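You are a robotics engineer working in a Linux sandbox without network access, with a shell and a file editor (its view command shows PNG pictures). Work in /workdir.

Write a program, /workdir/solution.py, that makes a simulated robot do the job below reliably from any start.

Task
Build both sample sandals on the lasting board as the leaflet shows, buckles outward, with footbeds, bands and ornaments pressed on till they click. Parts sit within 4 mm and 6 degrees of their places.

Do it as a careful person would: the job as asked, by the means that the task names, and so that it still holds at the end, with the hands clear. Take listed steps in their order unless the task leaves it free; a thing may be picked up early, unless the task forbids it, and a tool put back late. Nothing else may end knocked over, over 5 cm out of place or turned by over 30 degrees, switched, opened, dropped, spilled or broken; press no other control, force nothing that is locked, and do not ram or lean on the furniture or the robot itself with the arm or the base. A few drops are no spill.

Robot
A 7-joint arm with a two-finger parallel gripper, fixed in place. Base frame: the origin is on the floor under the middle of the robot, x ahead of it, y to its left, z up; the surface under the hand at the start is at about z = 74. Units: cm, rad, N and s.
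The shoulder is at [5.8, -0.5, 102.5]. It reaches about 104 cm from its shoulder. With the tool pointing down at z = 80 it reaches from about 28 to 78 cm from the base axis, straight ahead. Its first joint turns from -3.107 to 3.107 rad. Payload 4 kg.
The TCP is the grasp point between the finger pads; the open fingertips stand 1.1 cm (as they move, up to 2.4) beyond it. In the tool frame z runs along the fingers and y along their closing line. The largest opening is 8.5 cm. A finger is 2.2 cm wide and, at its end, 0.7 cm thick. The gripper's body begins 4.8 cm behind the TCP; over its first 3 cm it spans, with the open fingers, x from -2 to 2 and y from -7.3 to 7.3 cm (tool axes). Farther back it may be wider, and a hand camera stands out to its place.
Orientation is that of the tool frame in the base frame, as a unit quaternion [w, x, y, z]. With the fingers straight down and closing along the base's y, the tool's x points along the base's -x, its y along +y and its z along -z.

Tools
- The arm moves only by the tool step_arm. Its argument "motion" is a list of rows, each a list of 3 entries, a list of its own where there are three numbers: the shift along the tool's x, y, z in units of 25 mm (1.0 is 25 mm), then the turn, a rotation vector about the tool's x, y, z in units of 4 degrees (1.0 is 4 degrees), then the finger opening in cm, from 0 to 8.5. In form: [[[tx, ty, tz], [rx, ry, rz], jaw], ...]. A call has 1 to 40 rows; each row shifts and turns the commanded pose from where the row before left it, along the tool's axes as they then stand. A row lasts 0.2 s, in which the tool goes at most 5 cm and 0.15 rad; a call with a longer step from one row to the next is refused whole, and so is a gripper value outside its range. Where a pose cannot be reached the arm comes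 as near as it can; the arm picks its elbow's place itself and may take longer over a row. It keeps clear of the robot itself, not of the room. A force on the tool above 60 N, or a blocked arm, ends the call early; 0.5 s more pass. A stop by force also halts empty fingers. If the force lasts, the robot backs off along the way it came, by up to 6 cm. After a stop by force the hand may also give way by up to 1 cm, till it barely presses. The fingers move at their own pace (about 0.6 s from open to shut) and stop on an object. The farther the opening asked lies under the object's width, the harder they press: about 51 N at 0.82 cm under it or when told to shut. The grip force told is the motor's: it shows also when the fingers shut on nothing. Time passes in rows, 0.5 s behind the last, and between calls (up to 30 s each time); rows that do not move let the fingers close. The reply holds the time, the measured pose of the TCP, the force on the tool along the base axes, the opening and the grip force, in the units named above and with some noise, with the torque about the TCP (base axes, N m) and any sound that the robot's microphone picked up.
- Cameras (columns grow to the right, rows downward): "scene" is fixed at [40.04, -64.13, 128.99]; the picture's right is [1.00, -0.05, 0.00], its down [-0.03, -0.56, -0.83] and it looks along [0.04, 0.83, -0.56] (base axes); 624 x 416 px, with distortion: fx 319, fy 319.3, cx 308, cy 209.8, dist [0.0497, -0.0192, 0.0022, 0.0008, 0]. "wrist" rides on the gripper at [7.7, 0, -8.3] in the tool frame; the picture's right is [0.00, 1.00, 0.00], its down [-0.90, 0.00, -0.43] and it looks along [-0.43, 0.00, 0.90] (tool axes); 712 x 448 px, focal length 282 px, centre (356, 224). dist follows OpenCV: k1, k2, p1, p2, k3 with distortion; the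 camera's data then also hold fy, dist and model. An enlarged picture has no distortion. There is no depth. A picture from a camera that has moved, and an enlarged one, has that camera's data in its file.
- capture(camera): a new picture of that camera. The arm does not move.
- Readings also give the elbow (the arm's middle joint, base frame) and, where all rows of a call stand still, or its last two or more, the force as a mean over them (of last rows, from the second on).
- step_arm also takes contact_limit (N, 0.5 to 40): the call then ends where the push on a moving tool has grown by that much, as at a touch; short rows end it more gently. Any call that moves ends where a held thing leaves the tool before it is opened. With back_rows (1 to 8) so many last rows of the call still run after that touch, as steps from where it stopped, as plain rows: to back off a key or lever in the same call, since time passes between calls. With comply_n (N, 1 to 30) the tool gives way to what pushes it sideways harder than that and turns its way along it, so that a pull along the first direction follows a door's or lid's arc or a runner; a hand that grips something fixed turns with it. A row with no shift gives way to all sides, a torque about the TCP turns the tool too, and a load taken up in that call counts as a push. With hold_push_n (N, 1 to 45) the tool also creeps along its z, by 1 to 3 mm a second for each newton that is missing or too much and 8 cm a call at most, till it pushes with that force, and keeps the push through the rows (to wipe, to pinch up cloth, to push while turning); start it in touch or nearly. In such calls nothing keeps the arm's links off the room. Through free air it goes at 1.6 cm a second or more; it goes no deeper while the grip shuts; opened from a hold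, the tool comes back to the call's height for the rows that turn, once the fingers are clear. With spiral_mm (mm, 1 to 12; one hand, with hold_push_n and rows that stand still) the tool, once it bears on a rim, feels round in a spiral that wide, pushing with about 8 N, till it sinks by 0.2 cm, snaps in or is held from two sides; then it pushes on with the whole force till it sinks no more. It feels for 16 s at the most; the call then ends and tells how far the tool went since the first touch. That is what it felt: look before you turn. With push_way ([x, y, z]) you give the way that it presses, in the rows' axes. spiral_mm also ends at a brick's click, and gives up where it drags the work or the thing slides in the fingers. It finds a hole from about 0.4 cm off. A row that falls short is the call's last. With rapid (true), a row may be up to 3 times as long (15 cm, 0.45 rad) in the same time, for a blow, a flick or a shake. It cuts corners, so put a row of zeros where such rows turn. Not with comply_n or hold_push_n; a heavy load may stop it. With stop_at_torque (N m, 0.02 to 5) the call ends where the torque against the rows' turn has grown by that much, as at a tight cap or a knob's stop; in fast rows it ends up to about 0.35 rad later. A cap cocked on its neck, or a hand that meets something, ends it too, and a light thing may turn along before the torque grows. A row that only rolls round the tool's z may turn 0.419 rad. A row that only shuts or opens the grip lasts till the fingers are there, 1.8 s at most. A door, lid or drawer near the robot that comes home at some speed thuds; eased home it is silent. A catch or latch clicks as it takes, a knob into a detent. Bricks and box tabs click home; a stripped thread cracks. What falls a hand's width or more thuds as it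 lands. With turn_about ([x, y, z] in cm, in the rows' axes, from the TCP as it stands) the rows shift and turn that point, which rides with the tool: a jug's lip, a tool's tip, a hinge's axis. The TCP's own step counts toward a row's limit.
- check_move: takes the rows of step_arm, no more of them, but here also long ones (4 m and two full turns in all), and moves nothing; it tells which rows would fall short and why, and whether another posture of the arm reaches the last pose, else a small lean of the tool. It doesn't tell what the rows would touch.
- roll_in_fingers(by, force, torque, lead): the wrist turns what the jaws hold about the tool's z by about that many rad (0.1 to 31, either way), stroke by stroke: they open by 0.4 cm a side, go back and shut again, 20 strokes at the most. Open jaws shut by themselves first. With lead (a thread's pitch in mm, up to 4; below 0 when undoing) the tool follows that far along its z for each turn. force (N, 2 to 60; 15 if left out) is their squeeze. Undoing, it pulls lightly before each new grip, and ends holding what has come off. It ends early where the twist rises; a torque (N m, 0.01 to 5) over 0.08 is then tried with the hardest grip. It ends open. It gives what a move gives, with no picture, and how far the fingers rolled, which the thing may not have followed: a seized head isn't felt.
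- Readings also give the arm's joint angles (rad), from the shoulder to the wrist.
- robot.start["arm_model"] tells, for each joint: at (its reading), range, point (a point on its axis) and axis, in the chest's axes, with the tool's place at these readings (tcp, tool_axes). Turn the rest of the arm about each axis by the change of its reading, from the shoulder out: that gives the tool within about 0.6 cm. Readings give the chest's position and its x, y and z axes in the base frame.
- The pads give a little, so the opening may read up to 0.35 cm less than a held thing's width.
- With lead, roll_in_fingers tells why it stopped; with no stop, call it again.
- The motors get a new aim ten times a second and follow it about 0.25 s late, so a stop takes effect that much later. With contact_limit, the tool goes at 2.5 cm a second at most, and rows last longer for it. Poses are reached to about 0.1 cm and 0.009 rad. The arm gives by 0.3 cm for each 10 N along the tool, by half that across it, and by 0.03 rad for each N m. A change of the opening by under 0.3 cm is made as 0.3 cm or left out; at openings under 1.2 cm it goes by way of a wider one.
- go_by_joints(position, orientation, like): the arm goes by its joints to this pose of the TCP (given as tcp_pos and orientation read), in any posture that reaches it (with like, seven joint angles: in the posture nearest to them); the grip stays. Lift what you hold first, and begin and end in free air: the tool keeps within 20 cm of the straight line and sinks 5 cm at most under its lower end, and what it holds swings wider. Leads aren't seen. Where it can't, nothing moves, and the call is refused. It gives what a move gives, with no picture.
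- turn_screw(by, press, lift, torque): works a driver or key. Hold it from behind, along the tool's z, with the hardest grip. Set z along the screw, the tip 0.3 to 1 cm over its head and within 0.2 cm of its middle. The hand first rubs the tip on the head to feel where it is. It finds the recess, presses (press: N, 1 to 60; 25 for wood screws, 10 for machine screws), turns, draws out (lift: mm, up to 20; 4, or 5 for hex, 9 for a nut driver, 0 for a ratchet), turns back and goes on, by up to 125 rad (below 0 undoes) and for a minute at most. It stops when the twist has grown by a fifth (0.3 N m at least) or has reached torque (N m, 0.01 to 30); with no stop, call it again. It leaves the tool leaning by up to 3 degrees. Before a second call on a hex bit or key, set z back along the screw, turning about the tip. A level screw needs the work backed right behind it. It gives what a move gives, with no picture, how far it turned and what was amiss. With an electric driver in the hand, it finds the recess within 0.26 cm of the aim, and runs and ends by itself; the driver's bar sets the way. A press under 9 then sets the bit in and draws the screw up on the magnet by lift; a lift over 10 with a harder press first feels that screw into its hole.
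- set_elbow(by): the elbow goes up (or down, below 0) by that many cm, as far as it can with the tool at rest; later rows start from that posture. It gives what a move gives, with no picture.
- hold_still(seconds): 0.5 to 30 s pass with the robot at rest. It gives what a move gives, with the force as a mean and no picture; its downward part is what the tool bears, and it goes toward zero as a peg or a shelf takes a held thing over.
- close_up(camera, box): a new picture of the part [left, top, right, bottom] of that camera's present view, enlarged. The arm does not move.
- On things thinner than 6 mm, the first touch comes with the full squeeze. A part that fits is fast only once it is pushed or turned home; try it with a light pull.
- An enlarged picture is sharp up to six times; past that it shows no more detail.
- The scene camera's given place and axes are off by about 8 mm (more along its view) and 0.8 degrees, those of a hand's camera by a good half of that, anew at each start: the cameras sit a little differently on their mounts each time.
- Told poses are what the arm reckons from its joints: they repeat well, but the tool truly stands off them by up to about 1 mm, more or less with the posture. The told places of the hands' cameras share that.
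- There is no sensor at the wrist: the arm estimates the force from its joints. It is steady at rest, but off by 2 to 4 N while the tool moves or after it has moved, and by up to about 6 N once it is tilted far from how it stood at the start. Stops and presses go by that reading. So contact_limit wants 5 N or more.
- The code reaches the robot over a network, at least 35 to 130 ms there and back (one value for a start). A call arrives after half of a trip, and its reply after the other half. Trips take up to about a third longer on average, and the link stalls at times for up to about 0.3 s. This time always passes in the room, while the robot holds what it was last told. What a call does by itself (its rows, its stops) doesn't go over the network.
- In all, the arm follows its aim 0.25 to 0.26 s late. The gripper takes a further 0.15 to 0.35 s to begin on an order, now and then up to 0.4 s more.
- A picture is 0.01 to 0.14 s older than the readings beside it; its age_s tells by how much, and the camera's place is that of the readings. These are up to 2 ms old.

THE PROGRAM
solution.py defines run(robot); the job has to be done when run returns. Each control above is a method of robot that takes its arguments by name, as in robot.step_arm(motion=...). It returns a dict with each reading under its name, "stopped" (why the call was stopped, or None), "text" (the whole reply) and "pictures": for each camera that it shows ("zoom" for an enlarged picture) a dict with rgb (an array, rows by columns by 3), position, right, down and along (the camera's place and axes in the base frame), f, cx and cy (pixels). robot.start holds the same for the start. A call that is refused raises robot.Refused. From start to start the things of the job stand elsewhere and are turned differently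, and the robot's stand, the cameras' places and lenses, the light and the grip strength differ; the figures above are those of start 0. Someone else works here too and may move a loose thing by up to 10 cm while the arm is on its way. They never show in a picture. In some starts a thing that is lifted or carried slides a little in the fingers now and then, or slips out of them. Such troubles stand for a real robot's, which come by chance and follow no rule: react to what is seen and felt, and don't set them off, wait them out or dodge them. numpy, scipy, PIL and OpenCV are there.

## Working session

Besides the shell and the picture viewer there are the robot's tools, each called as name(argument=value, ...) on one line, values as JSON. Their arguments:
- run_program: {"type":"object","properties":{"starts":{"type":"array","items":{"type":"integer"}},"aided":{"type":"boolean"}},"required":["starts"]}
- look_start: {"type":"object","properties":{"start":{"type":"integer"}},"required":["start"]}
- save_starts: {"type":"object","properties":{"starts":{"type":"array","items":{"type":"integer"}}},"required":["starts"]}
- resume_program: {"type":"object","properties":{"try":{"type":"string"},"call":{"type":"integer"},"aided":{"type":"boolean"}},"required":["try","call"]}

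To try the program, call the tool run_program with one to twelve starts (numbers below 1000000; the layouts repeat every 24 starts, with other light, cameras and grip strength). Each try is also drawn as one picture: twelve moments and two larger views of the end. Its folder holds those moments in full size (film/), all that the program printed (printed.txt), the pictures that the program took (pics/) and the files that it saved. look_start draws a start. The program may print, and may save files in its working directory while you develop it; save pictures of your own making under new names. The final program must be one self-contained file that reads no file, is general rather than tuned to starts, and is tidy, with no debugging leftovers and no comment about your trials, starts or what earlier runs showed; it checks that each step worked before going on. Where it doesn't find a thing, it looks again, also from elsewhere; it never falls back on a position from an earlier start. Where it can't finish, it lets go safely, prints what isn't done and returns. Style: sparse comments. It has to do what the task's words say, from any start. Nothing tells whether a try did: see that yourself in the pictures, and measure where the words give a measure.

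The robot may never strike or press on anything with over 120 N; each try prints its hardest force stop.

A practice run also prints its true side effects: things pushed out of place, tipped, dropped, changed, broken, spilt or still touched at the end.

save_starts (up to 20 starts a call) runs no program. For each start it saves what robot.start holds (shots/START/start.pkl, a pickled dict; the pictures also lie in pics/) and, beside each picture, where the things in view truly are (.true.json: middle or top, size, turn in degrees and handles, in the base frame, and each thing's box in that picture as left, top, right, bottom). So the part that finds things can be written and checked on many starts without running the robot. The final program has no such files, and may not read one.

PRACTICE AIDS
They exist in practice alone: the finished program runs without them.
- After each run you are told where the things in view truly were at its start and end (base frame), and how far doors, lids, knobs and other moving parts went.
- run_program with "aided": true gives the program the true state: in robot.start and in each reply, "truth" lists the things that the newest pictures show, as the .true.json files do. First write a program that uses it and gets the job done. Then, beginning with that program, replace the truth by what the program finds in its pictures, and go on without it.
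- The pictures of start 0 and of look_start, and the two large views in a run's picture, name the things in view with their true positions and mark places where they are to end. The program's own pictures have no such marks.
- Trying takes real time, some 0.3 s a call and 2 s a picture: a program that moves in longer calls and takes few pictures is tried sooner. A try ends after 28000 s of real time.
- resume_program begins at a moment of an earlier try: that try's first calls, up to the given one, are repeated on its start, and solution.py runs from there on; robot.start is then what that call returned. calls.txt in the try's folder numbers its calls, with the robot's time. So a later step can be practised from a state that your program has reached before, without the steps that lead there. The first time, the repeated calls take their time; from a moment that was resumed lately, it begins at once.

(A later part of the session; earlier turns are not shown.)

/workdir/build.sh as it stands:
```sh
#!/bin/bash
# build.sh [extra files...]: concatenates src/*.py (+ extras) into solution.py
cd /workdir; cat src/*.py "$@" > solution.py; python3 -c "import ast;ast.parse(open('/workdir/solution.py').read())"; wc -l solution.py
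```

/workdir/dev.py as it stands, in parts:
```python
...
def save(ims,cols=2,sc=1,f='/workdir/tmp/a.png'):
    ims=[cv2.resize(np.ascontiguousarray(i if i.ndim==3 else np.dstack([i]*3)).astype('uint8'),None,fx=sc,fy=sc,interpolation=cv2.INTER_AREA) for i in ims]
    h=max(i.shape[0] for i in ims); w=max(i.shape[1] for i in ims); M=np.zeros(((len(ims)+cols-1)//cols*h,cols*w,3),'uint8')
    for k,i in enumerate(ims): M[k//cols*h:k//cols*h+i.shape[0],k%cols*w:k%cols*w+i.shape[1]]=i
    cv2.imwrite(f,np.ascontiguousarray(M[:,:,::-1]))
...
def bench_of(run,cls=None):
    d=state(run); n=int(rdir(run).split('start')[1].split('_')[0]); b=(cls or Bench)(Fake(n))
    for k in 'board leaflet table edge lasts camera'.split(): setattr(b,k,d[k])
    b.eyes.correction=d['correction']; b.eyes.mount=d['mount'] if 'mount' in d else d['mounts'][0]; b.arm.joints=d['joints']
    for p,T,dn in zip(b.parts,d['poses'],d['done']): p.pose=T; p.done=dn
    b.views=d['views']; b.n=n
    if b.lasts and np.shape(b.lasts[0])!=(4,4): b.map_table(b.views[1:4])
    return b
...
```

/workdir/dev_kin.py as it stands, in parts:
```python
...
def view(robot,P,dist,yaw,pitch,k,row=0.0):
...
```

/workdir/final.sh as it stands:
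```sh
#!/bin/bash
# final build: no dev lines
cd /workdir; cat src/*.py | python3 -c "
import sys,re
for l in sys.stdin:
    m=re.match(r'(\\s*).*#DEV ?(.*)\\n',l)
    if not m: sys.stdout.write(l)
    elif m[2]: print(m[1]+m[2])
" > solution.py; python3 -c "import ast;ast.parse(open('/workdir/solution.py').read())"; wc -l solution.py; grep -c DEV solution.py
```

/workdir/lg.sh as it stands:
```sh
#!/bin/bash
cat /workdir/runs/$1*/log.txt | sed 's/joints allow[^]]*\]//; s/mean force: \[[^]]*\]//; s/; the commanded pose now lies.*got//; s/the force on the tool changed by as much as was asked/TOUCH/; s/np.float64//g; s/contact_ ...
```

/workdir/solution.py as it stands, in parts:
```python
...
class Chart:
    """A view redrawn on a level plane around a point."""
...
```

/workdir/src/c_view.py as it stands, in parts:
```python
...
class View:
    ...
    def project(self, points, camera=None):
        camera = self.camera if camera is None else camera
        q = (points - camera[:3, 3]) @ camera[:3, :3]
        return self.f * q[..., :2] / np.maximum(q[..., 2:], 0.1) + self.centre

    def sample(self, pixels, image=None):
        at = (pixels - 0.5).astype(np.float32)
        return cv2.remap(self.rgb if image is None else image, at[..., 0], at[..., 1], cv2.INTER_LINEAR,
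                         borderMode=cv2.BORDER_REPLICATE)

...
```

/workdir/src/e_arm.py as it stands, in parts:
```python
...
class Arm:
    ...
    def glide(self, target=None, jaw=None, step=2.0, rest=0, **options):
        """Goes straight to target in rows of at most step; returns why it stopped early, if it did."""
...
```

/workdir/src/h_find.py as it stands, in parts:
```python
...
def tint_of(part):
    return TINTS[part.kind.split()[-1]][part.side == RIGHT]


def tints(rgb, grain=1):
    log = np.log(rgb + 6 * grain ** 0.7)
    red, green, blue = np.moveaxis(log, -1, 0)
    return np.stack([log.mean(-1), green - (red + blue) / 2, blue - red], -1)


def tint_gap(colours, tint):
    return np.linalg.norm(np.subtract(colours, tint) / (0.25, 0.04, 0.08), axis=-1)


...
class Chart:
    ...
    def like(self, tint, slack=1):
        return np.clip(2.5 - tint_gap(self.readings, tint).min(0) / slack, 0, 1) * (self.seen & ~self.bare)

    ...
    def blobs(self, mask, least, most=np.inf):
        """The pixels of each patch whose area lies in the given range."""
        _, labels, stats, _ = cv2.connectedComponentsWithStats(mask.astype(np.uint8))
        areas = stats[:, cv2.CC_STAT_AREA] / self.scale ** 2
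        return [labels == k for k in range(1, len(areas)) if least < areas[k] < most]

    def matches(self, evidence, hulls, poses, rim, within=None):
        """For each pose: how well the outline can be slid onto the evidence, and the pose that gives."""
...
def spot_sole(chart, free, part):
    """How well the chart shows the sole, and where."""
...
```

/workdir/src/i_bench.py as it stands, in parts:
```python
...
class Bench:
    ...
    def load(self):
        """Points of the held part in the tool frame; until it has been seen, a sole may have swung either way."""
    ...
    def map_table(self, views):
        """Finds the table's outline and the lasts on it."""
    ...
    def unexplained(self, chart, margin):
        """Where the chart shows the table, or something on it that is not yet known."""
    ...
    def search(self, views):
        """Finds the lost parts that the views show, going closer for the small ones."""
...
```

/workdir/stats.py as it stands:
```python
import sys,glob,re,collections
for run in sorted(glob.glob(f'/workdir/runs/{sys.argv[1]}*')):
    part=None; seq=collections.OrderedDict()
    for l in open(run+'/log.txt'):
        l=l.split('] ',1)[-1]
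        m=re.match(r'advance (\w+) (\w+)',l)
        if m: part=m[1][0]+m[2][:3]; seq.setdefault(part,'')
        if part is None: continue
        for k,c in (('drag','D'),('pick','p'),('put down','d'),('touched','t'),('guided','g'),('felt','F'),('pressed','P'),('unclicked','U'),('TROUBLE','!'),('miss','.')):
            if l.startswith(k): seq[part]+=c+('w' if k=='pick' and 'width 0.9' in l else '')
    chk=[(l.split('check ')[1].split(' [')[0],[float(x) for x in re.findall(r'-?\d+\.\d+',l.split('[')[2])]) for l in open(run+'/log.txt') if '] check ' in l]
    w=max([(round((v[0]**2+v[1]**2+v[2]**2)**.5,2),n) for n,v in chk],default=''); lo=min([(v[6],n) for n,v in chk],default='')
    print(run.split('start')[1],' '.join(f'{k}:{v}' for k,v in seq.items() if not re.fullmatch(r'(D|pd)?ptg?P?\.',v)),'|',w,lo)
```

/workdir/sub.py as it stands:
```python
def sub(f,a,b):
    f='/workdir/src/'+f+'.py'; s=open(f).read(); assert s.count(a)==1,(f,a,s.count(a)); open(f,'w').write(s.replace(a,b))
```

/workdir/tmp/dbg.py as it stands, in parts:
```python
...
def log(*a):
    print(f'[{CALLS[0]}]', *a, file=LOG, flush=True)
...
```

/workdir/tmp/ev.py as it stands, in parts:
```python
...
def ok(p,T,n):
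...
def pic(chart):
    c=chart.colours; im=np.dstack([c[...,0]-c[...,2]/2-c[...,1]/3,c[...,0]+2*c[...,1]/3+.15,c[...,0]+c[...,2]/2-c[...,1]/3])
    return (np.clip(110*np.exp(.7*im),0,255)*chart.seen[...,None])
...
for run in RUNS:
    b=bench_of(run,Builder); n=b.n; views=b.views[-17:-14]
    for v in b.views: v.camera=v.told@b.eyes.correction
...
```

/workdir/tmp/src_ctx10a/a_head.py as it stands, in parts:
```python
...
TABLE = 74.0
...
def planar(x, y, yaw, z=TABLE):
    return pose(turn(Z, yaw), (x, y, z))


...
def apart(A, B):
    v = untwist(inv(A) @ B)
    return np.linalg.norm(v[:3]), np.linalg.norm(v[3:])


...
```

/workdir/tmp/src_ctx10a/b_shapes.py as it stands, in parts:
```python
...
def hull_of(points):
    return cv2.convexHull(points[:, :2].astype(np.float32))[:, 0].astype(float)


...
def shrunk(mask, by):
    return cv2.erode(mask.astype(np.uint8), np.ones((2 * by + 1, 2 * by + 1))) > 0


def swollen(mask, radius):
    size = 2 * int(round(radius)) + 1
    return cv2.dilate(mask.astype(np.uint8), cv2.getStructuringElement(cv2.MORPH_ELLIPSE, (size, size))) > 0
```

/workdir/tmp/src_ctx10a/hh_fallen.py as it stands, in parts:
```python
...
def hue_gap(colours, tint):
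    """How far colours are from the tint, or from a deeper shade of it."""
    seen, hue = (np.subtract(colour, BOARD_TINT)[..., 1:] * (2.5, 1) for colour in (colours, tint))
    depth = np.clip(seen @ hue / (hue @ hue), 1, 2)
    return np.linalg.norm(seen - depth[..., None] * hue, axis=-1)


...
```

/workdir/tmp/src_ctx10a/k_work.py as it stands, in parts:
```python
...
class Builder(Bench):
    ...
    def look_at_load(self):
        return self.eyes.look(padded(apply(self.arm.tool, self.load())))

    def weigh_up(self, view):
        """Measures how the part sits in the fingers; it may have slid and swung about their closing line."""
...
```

```bash
cd /workdir && python - <<'E'
from sub import sub
sub('h_find','''        self.colours = tints(view.sample(view.project(self.points)), view.grain) - table
''','''        rgb = view.sample(view.project(self.points))
        self.colours, self.glare = tints(rgb, view.grain) - table, (rgb.max(-1) > 245) & (rgb.min(-1) > 200)
''')
sub('h_find','''        return np.clip(2.5 - tint_gap(self.readings, tint).min(0) / slack, 0, 1) * (self.seen & ~self.bare)
''','''        gap = tint_gap(self.readings, tint).min(0) * ~(self.glare & (tint[0] > PALE))
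        return np.clip(2.5 - gap / slack, 0, 1) * (self.seen & ~self.bare)
''')
sub('h_find','''(0.2, 0.15, -1.1)
''','''(0.2, 0.15, -1.1)
PALE = 0.4  # lighter things may be overexposed and show no colour
''')
sub('hh_fallen','''        coloured = cv2.medianBlur((hue_gap(chart.colours, tint) < tolerance).astype(np.uint8), 3) > 0
''','''        coloured = (hue_gap(chart.colours, tint) < tolerance) | chart.glare & (tint[0] > PALE)
        coloured = cv2.medianBlur(coloured.astype(np.uint8), 3) > 0
''')
sub('h_find','''        self.plain = shrunk(self.bare & (cv2.blur(green, (3, 3)) > -0.07), 1)
        weight = self.plain * np.exp(2 * light)
''','''        surely = shrunk(self.bare & (cv2.blur(green, (3, 3)) > -0.07), 1)
        self.plain, weight = swollen(surely, 1), surely * np.exp(2 * light)
''')
sub('i_bench','''        self.edge = hull_of(charts[0].points[max(charts[0].blobs(bare, 100), key=np.sum)])
''','''        table = max(charts[0].blobs(swollen(bare, 6 * self.eyes.hard_light), 100), key=np.sum)
        self.edge = hull_of(charts[0].points[bare & table])
''')
E
sed -i "s/^    b=bench_of(run,Builder); n=b.n; views/    b=bench_of(run,Builder); b.eyes.hard_light=b.views[0].grain<1; n=b.n; views/" tmp/ev.py; python tmp/ev.py w | grep -v board
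cat > tmp/ev2.py <<'E'
exec(open('tmp/ev.py').read().split('RUNS=')[0])
ims=[]
for run in ['046_start58','053_start306','053_start335','053_start358']:
    b=bench_of(run,Builder); n=b.n; b.eyes.hard_light=True
    for v in b.views: v.camera=v.told@b.eyes.correction
    views=b.views[-17:-14]; b.map_table(views)
    for p in b.parts[:6]:
        o=[]
        for v in views:
            chart=b.chart(v, v.camera[:3, 3], 1.2 * (v.camera[2, 3] - TABLE), 2.5); free=b.unexplained(chart,0)
            ev=chart.like(tint_of(p),2)*free
            poses = [planar(*chart.view.camera[:2, 3], yaw) for yaw in np.radians(range(0, 360, 6))]
            o.append((round(float(chart.matches(ev,p.shape.hulls[:1],poses,.6)[0][0]),2),round(float(spot_sole(chart,free,p)[0]),2)))
            if n==306 and p is b.parts[4]: ims+=[pic(chart),np.dstack([ev*255]*3)]
        print(n,p.name,o)
save(ims,6,1)
E
python tmp/ev2.py
```

```text
58 edge [-40. -59.] [40. 61.] lasts [[-24.0, -43.0], [-33.0, -43.0]]
   [] 20 places; missed []
306 edge [-40. -58.] [38. 65.] lasts [[-24.0, -43.0], [-33.0, -43.0]]
   ['left footbed:LOST'] 21 places; missed []
335 edge [-40. -59.] [27. 58.] lasts [[-24.0, -43.0], [-33.0, -43.0]]
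   [] 18 places; missed []
358 edge [-42. -58.] [38. 63.] lasts [[-23.0, -43.0], [-33.0, -43.0]]
   [] 20 places; missed []
305 edge [-40. -57.] [38. 60.] lasts [[-23.0, -43.0], [-33.0, -43.0]]
   [] 10 places; missed ['instep band']
386 edge [-40. -58.] [38. 60.] lasts [[-33.0, -43.0], [-23.0, -43.0]]
   [] 10 places; missed []
58 left outsole [(0.84, 1.68), (0.92, 0.0), (0.81, 0.0)]
58 right outsole [(0.94, 1.71), (0.54, 0.0), (0.65, 1.17)]
58 left midsole [(0.63, 0.0), (0.9, 0.0), (0.96, 1.92)]
58 right midsole [(0.5, 0.0), (0.89, 1.88), (0.97, 0.0)]
58 left footbed [(0.69, 0.0), (0.91, 1.74), (0.96, 0.0)]
58 right footbed [(0.52, 0.0), (0.9, 0.0), (0.97, 1.97)]
306 left outsole [(0.92, 1.76), (0.53, 0.0), (0.83, 0.0)]
306 right outsole [(0.96, 1.73), (0.65, 0.0), (0.94, 1.81)]
306 left midsole [(0.91, 1.85), (0.65, 0.0), (0.97, 1.85)]
306 right midsole [(0.86, 1.79), (0.77, 1.77), (0.97, 0.0)]
306 left footbed [(0.91, 0.0), (0.64, 0.0), (0.97, 0.0)]
306 right footbed [(0.86, 0.0), (0.77, 0.0), (0.97, 1.83)]
335 left outsole [(0.91, 1.77), (0.38, 0.0), (0.89, 0.0)]
335 right outsole [(0.95, 1.85), (0.73, 0.0), (0.4, 0.0)]
335 left midsole [(0.77, 0.0), (0.69, 0.0), (0.96, 1.95)]
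335 right midsole [(0.94, 1.89), (0.96, 1.96), (0.94, 0.0)]
335 left footbed [(0.77, 0.0), (0.65, 1.65), (0.96, 0.0)]
335 right footbed [(0.92, 0.0), (0.95, 0.0), (0.95, 1.9)]
358 left outsole [(0.89, 1.77), (0.89, 0.0), (0.8, 0.0)]
358 right outsole [(0.93, 1.72), (0.71, 0.0), (0.91, 1.81)]
358 left midsole [(0.78, 0.0), (0.92, 0.0), (0.96, 1.78)]
358 right midsole [(0.78, 1.72), (0.82, 1.81), (0.95, 0.0)]
358 left footbed [(0.78, 0.0), (0.91, 1.87), (0.96, 0.0)]
358 right footbed [(0.79, 0.0), (0.82, 0.0), (0.96, 1.81)]
```

```bash
cd /workdir && python - <<'E'
from sub import sub
sub('h_find','''        surely = shrunk(self.bare & (cv2.blur(green, (3, 3)) > -0.07), 1)
        self.plain, weight = swollen(surely, 1), surely * np.exp(2 * light)
''','''        self.plain = shrunk(self.bare & (cv2.blur(green, (3, 3)) > -0.06), 1)
        weight = self.plain * np.exp(2 * light)
''')
sub('h_find','''        self.readings.append(self.colours)
''','''        self.readings += [self.colours, self.colours * (1, 0.75, 0.7)]  # dim colours come out deeper
''')
sub('i_bench','6 * self.eyes.hard_light','8 * self.eyes.hard_light')
sub('k_work','''        if arm.tool[2, 3] < home + part.depth + 0.9:
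            arm.glide(rest=1)
''','''        if part.kind == 'flower' and self.has_turned(goal):
            return False
        if arm.tool[2, 3] < home + part.depth + 0.9:
            arm.glide(rest=1)
''')
sub('k_work','''    def push_on(self, part, goal):''','''    def has_turned(self):
        """Looks whether the held part has turned in the fingers since it was last seen."""
        before = self.held
        self.weigh_up(self.look_at_load())
        return apart(before, self.held)[1] > 0.07

    def push_on(self, part, goal):''')
sub('k_work','self.has_turned(goal)','self.has_turned()')
E
python tmp/ev.py ws | grep -v board; sed -n '/^def apart/,/^def /p' src/a_head.py; cat src/j_plan.py | grep -n "edge"
```

```text
58 edge [-40. -59.] [39. 60.] lasts [[-24.0, -43.0], [-33.0, -43.0]]
   [] 19 places; missed []
58 buc:ok:0.88 ins:ok:0.88 toe:ok:0.93 con:ok:0.99 flo:ok:0.72 flo:ok:0.66 toe:ok:0.84 buc:ok:0.62 con:ok:0.90 ins:ok:0.70
306 edge [-39. -57.] [38. 62.] lasts [[-24.0, -43.0], [-33.0, -43.0]]
   [] 19 places; missed []
306 con:ok:0.97 buc:ok:0.90 ins:ok:0.93 toe:ok:0.88 flo:ok:0.80 flo:ok:0.90 con:ok:0.94 ins:ok:0.99 toe:ok:0.95 buc:ok:0.91
335 edge [-40. -59.] [27. 57.] lasts [[-24.0, -43.0], [-33.0, -43.0]]
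   [] 15 places; missed []
335 ins:ok:0.93 toe:ok:0.92 buc:ok:0.92 flo:ok:1.00 con:ok:0.96 flo:ok:0.99 con:ok:0.97 ins:ok:0.88 toe:ok:0.97 buc:ok:0.94
358 edge [-40. -57.] [38. 60.] lasts [[-23.0, -43.0], [-33.0, -43.0]]
   [] 16 places; missed []
358 ins:ok:0.88 buc:ok:0.74 toe:ok:0.92 flo:ok:0.94 con:ok:0.94 flo:ok:0.92 ins:ok:0.86 con:ok:0.94 buc:ok:0.82 toe:ok:0.98
305 edge [-40. -57.] [38. 60.] lasts [[-23.0, -43.0], [-33.0, -43.0]]
   [] 10 places; missed ['instep band']
305 ins:ok:0.99 buc:ok:0.91 toe:ok:0.94 con:ok:0.92 flo:ok:0.69 flo:ok:0.88 toe:ok:0.99 buc:ok:0.92 con:ok:0.81 ins:ok:0.94
386 edge [-40. -58.] [38. 60.] lasts [[-33.0, -43.0], [-23.0, -43.0]]
   [] 10 places; missed []
386 ins:ok:0.93 buc:ok:0.88 flo:ok:0.85 toe:ok:0.93 con:ok:0.82 flo:ok:1.00 con:ok:0.74 toe:ok:0.92 ins:ok:0.91 buc:ok:0.93
def apart(A, B):
    v = untwist(inv(A) @ B)
    return np.linalg.norm(v[:3]), np.linalg.norm(v[3:])


def grid(*axes):
49:def elbow_room(room, edge):
51:    taken = (room.heights > TABLE + 0.1) | (drawn([(edge + EXTENT) / CELL], room.heights.shape) == 0)
57:def spare_places(room, part, edge):
59:    clear = elbow_room(room, edge)
83:def plan_transfer(room, part, here, final, edge):
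92:    places, extra = spare_places(room, part, edge)
145:def plan_drag(room, part, final, edge, worst):
147:    clear, alone = elbow_room(room, edge), Room(room.camera)
```

```bash
cd /workdir && cat > tmp/ev3.py <<'E'
exec(open('tmp/ev.py').read().split('RUNS=')[0])
for d in sorted(glob.glob('runs/045_*')+glob.glob('runs/037_*')):
    run=d[5:]; b=bench_of(run,Builder); n=b.n
    L=open(d+'/log.txt').read().split('\n'); call=[int(l.split(']')[0][1:]) for l in L if 'leaflet' in l][-1]
    vs=[v for v in b.views if v.call<=call]; views=vs[-7:-4]
    ck=pickle.load(open(d+'/cks.pkl','rb')); c=pickle.loads(ck[min(ck)]); b.board=c['board']; old=c['edge']
    for v in views: v.camera=v.told@b.eyes.correction
    for p in b.parts: p.pose=None; p.done=False
    b.map_table(views); b.examine=lambda place,r:None; b.search(views)
    print(n,np.abs(b.edge.max(0)-old.max(0)).max().round(1),[p.name+':'+('LOST' if p.pose is None else ok(p,p.pose,n%24)) for p in b.parts[:6] if p.pose is None or ok(p,p.pose,n%24)!='ok'])
    del b,vs,views
E
python tmp/ev3.py; ./build.sh tmp/dbg.py
```

```text
48 0.0 []
49 0.0 []
50 0.0 []
51 0.0 []
52 0.0 []
53 0.0 []
54 0.0 []
55 0.0 []
62 0.0 []
63 0.0 []
64 0.0 []
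65 0.0 []
66 0.0 []
67 0.0 []
68 0.0 []
69 0.0 []
70 0.0 []
71 0.0 []
2387 solution.py
```

run_program(starts=[58,306])

```text
start 58: the program ran to its end; ended at 1135 s after 1715 calls; force stops 0; side effects: none; picture: runs/054_start58/film.png
truly, at the start (base frame, cm): left outsole middle [67.5, -0.9, 75.1], turned 91.0 degrees; left midsole middle [70.9, 48.9, 74.5], turned 110.0 degrees; right outsole middle [70.0, 34.8, 75.1], turned 87.0 degrees; right midsole middle [70.4, -14.2, 74.5], turned 89.0 degrees; left footbed middle [77.6, -29.7, 74.5], turned 79.0 degrees; toe band middle [51.4, -4.9, 75.0], turned -15.0 degrees; flower ornament middle [51.0, 13.3, 74.5], turned 99.0 degrees; buckle band middle [44.9, 50.2, 75.0], turned -167.0 degrees; instep band middle [55.8, -24.4, 75.1], turned -101.0 degrees; concho ornament middle [50.6, -13.5, 74.5], turned -180.0 degrees; right footbed middle [58.0, 67.6, 74.5], turned -59.0 degrees; toe band middle [54.2, 36.4, 75.0], turned -79.0 degrees; flower ornament middle [50.3, 1.5, 74.5], turned 73.0 degrees; buckle band middle [42.4, -7.2, 75.0], turned -152.0 degrees; instep band middle [52.9, 46.2, 75.1], turned -172.0 degrees; concho ornament middle [50.2, 25.2, 74.5], turned 89.0 degrees
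truly, at the end (base frame, cm): left outsole middle [67.1, 12.7, 76.7], turned 90.0 degrees; left midsole middle [67.2, 12.7, 76.9], turned 90.0 degrees; right outsole middle [67.1, 23.3, 76.7], turned 90.0 degrees; right midsole middle [67.2, 23.3, 76.9], turned 90.0 degrees; left footbed middle [67.1, 12.7, 78.0], turned 90.0 degrees; toe band middle [60.5, 13.0, 79.8], turned -90.0 degrees; flower ornament middle [60.5, 13.0, 81.8], turned 90.0 degrees; buckle band middle [64.4, 12.6, 80.1], turned 90.0 degrees; instep band middle [68.3, 12.6, 80.8], turned 90.0 degrees; concho ornament middle [68.3, 12.6, 83.8], turned -120.0 degrees; right footbed middle [67.1, 23.3, 78.0], turned 90.0 degrees; toe band middle [60.5, 23.1, 79.8], turned 90.0 degrees; flower ornament middle [60.5, 23.1, 81.8], turned 45.0 degrees; buckle band middle [64.4, 23.5, 80.1], turned 90.0 degrees; instep band middle [68.3, 23.5, 80.8], turned 90.0 degrees; concho ornament middle [68.3, 23.5, 83.8], turned 123.0 degrees
right buckle band: it is not where it was
Both sandals are built.

start 306: the program ran to its end; ended at 1007 s after 1510 calls; force stops 0; side effects: none; picture: runs/054_start306/film.png
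truly, at the start (base frame, cm): left outsole middle [73.9, 10.7, 75.1], turned 95.0 degrees; left midsole middle [72.8, 55.7, 74.5], turned 91.0 degrees; right outsole middle [73.6, 46.5, 75.1], turned 90.0 degrees; right midsole middle [72.8, 0.4, 74.5], turned 87.0 degrees; left footbed middle [71.5, -21.6, 74.5], turned -45.0 degrees; toe band middle [55.5, 16.6, 76.0], turned 90.0 degrees; flower ornament middle [54.8, 29.2, 74.5], turned 0.0 degrees; buckle band middle [41.6, 60.1, 75.0], turned -43.0 degrees; instep band middle [48.8, 1.8, 75.1], turned 68.0 degrees; concho ornament middle [57.4, -14.7, 74.5], turned -124.0 degrees; right footbed middle [64.3, 69.7, 74.5], turned -72.0 degrees; toe band middle [56.8, 56.4, 75.0], turned 117.0 degrees; flower ornament middle [55.0, 25.0, 74.5], turned 92.0 degrees; buckle band middle [69.9, -7.8, 75.0], turned -172.0 degrees; instep band middle [56.8, 47.8, 75.1], turned -3.0 degrees; concho ornament middle [55.6, 42.4, 74.5], turned -176.0 degrees
truly, at the end (base frame, cm): left outsole middle [72.2, 22.7, 76.7], turned 90.0 degrees; left midsole middle [72.2, 22.7, 76.9], turned 90.0 degrees; right outsole middle [72.1, 33.2, 76.7], turned 90.0 degrees; right midsole middle [72.2, 33.1, 76.9], turned 90.0 degrees; left footbed middle [72.2, 22.7, 78.0], turned 90.0 degrees; toe band middle [65.5, 23.0, 79.8], turned 90.0 degrees; flower ornament middle [65.5, 23.0, 81.8], turned -45.0 degrees; buckle band middle [69.4, 22.6, 80.1], turned 90.0 degrees; instep band middle [73.3, 22.5, 80.8], turned 90.0 degrees; concho ornament middle [73.3, 22.5, 83.8], turned -49.0 degrees; right footbed middle [72.1, 33.2, 78.0], turned 90.0 degrees; toe band middle [65.5, 32.9, 79.8], turned 90.0 degrees; flower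 ornament middle [65.5, 32.9, 81.8], turned 90.0 degrees; buckle band middle [69.4, 33.3, 80.1], turned 90.0 degrees; instep band middle [73.3, 33.3, 80.8], turned 90.0 degrees; concho ornament middle [73.3, 33.3, 83.8], turned -103.0 degrees
Both sandals are built.
```

```bash
cd /workdir
python stats.py 054; ls -d runs/05* ; diff <(cat src/*.py tmp/dbg.py) solution.py && echo same; ./lg.sh 054_start58 | grep -E "identify|TROUBLE|sight " | awk '{print}' | cut -c1-130 | tail -32
```

```text
306 lmid:DDpt. lfoo:ptgFP. lins:pdptgPUtP. | (0.44, 'right instep band') (0.69, 'right instep band')
58 rfoo:DptgFP. rbuc:p!pdptP. | (0.35, 'left buckle band') (0.57, 'right concho')
runs/053_start305
runs/053_start306
runs/053_start335
runs/053_start358
runs/053_start386
runs/054_start306
runs/054_start58
same
[354] sight (67.56,-0.78,74.00 y91.6 t0.0) (67.48,-0.79,74.00 y91.6 t0.0) 0.8
[417] sight (69.90,34.84,74.00 y87.7 t0.0) (69.89,34.85,74.00 y87.5 t0.0) 0.68
[480] sight (70.81,49.00,74.00 y109.6 t0.0) (70.81,48.95,74.00 y109.7 t0.0) 0.94
[543] sight (70.34,-14.28,74.00 y89.5 t0.0) (70.30,-14.28,74.00 y89.6 t0.0) 0.97
[612] sight (77.70,-29.72,74.00 y78.8 t0.0) (77.62,-29.68,74.00 y79.1 t0.0) 0.99
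[678] sight (57.93,67.71,74.00 y-58.8 t0.0) (57.95,67.73,74.00 y-58.7 t0.0) 0.91
[713] sight (44.76,62.99,74.00 y-59.2 t0.0) (44.76,62.96,74.00 y-59.3 t0.0) 0.91
[787] sight (58.82,-25.01,75.10 y79.6 t90.0) (58.82,-25.01,75.10 y79.3 t90.0) 0.85
[823] sight (61.32,-22.29,75.10 y30.0 t90.0) (61.42,-22.33,75.10 y29.9 t90.0) 0.91
[880] sight (53.29,43.31,75.10 y8.7 t90.0) (53.28,43.30,75.09 y8.6 t90.0) 0.94
[916] sight (35.87,46.13,75.10 y45.0 t90.0) (35.88,46.05,75.10 y45.0 t90.0) 0.95
[973] sight (45.36,48.13,75.00 y13.0 t90.0) (45.41,47.97,74.99 y14.3 t90.0) 0.78
[1009] sight (40.15,50.00,75.00 y90.0 t90.0) (40.18,50.00,74.98 y89.9 t90.0) 0.95
[1067] sight (51.72,-29.10,74.00 y97.6 t0.0) (51.80,-29.52,74.00 y97.4 t0.0) 0.21
[1067] sight (51.72,-29.10,74.00 y97.6 t0.0) (51.86,-30.03,74.00 y97.9 t0.0) 0.22
[1080] sight (51.72,-29.10,74.00 y97.6 t0.0) (51.87,-29.23,74.00 y96.9 t0.0) 0.35
[1080] sight (51.72,-29.10,74.00 y97.6 t0.0) (49.82,-29.14,74.00 y96.3 t0.0) 0.44
[1080] TROUBLE it is not where it was
[1120] identify right concho (61.87,1.90,74.00 y99.9 t0.0) 0.46
[1133] identify right buckle band (43.46,-9.12,75.00 y-151.5 t90.0) 0.67
[1199] sight (43.48,-9.09,74.97 y-151.3 t89.6) (43.44,-9.13,74.97 y-150.9 t89.6) 0.59
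[1199] sight (43.48,-9.09,74.97 y-151.3 t89.6) (43.42,-9.06,74.97 y-149.7 t89.6) 0.54
[1212] sight (43.48,-9.09,74.97 y-151.3 t89.6) (43.41,-9.09,74.97 y-151.2 t89.6) 0.56
[1250] sight (57.44,-24.07,75.00 y165.0 t90.0) (57.43,-24.12,75.00 y165.1 t90.0) 0.86
[1307] sight (51.90,-2.92,75.00 y165.0 t90.0) (51.93,-2.90,75.00 y164.7 t90.0) 0.94
[1344] sight (62.00,-4.00,74.00 y15.0 t0.0) (62.05,-4.02,74.00 y15.1 t0.0) 0.87
[1397] sight (56.15,36.79,75.00 y101.1 t90.0) (56.13,36.75,74.99 y100.9 t90.0) 0.96
[1433] sight (57.43,37.17,75.00 y60.0 t90.0) (57.52,37.11,75.00 y60.0 t90.0) 0.94
[1487] sight (50.57,-13.41,74.00 y89.8 t0.0) (50.59,-13.45,74.00 y90.0 t0.0) 0.95
[1538] sight (50.17,25.32,74.00 y100.7 t0.0) (50.12,25.21,74.00 y100.5 t0.0) 0.95
[1590] sight (50.94,13.26,74.00 y98.9 t0.0) (50.93,13.27,74.00 y98.9 t0.0) 0.98
[1651] sight (50.24,1.57,74.00 y118.3 t0.0) (50.26,1.57,74.00 y118.1 t0.0) 0.94
```

View /workdir/runs/054_start58/film.png

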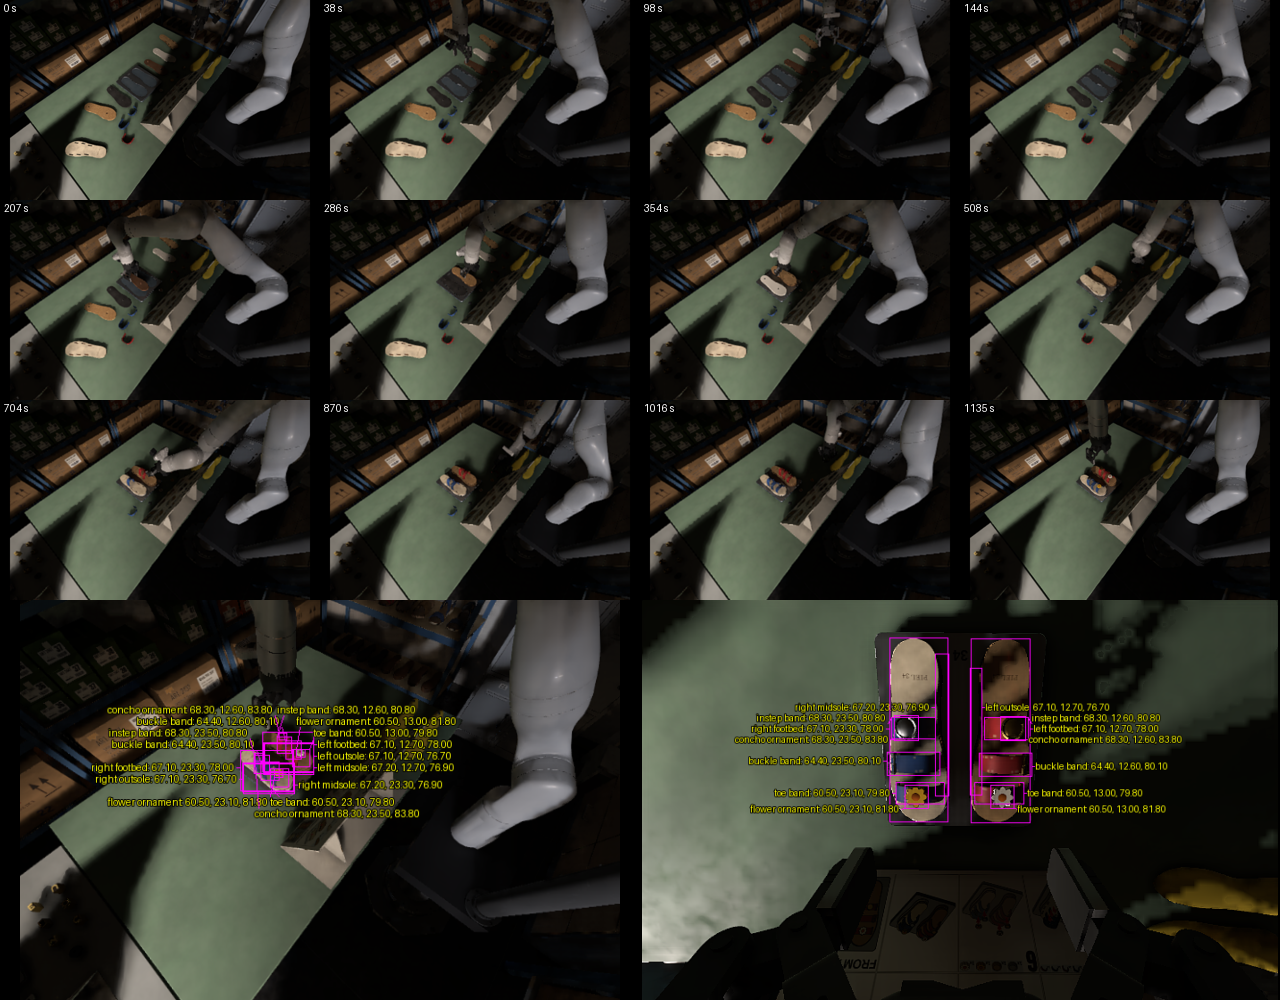

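```bash
cd /workdir; wc -l src/*.py; cat build.sh final.sh; ls
```

```text
    72 src/a_head.py
   117 src/b_shapes.py
   174 src/c_view.py
   234 src/d_parts.py
   135 src/e_arm.py
   155 src/f_room.py
   100 src/g_eyes.py
   227 src/h_find.py
   125 src/hh_fallen.py
   342 src/i_bench.py
   195 src/j_plan.py
   445 src/k_work.py
    18 src/z_run.py
  2339 total
#!/bin/bash
# build.sh [extra files...]: concatenates src/*.py (+ extras) into solution.py
cd /workdir; cat src/*.py "$@" > solution.py; python3 -c "import ast;ast.parse(open('/workdir/solution.py').read())"; wc -l solution.py
#!/bin/bash
# final build: no dev lines
cd /workdir; cat src/*.py | python3 -c "
import sys,re
for l in sys.stdin:
    m=re.match(r'(\\s*).*#DEV ?(.*)\\n',l)
    if not m: sys.stdout.write(l)
    elif m[2]: print(m[1]+m[2])
" > solution.py; python3 -c "import ast;ast.parse(open('/workdir/solution.py').read())"; wc -l solution.py; grep -c DEV solution.py
build.sh
dev.py
dev_fit.py
dev_img.py
dev_kin.py
drift.py
final.sh
lg.sh
lib0.py
mont.py
pics
resume.py
runs
seq.py
shots
sl.sh
solution.py
src
start0
stats.py
sub.py
tmp
```

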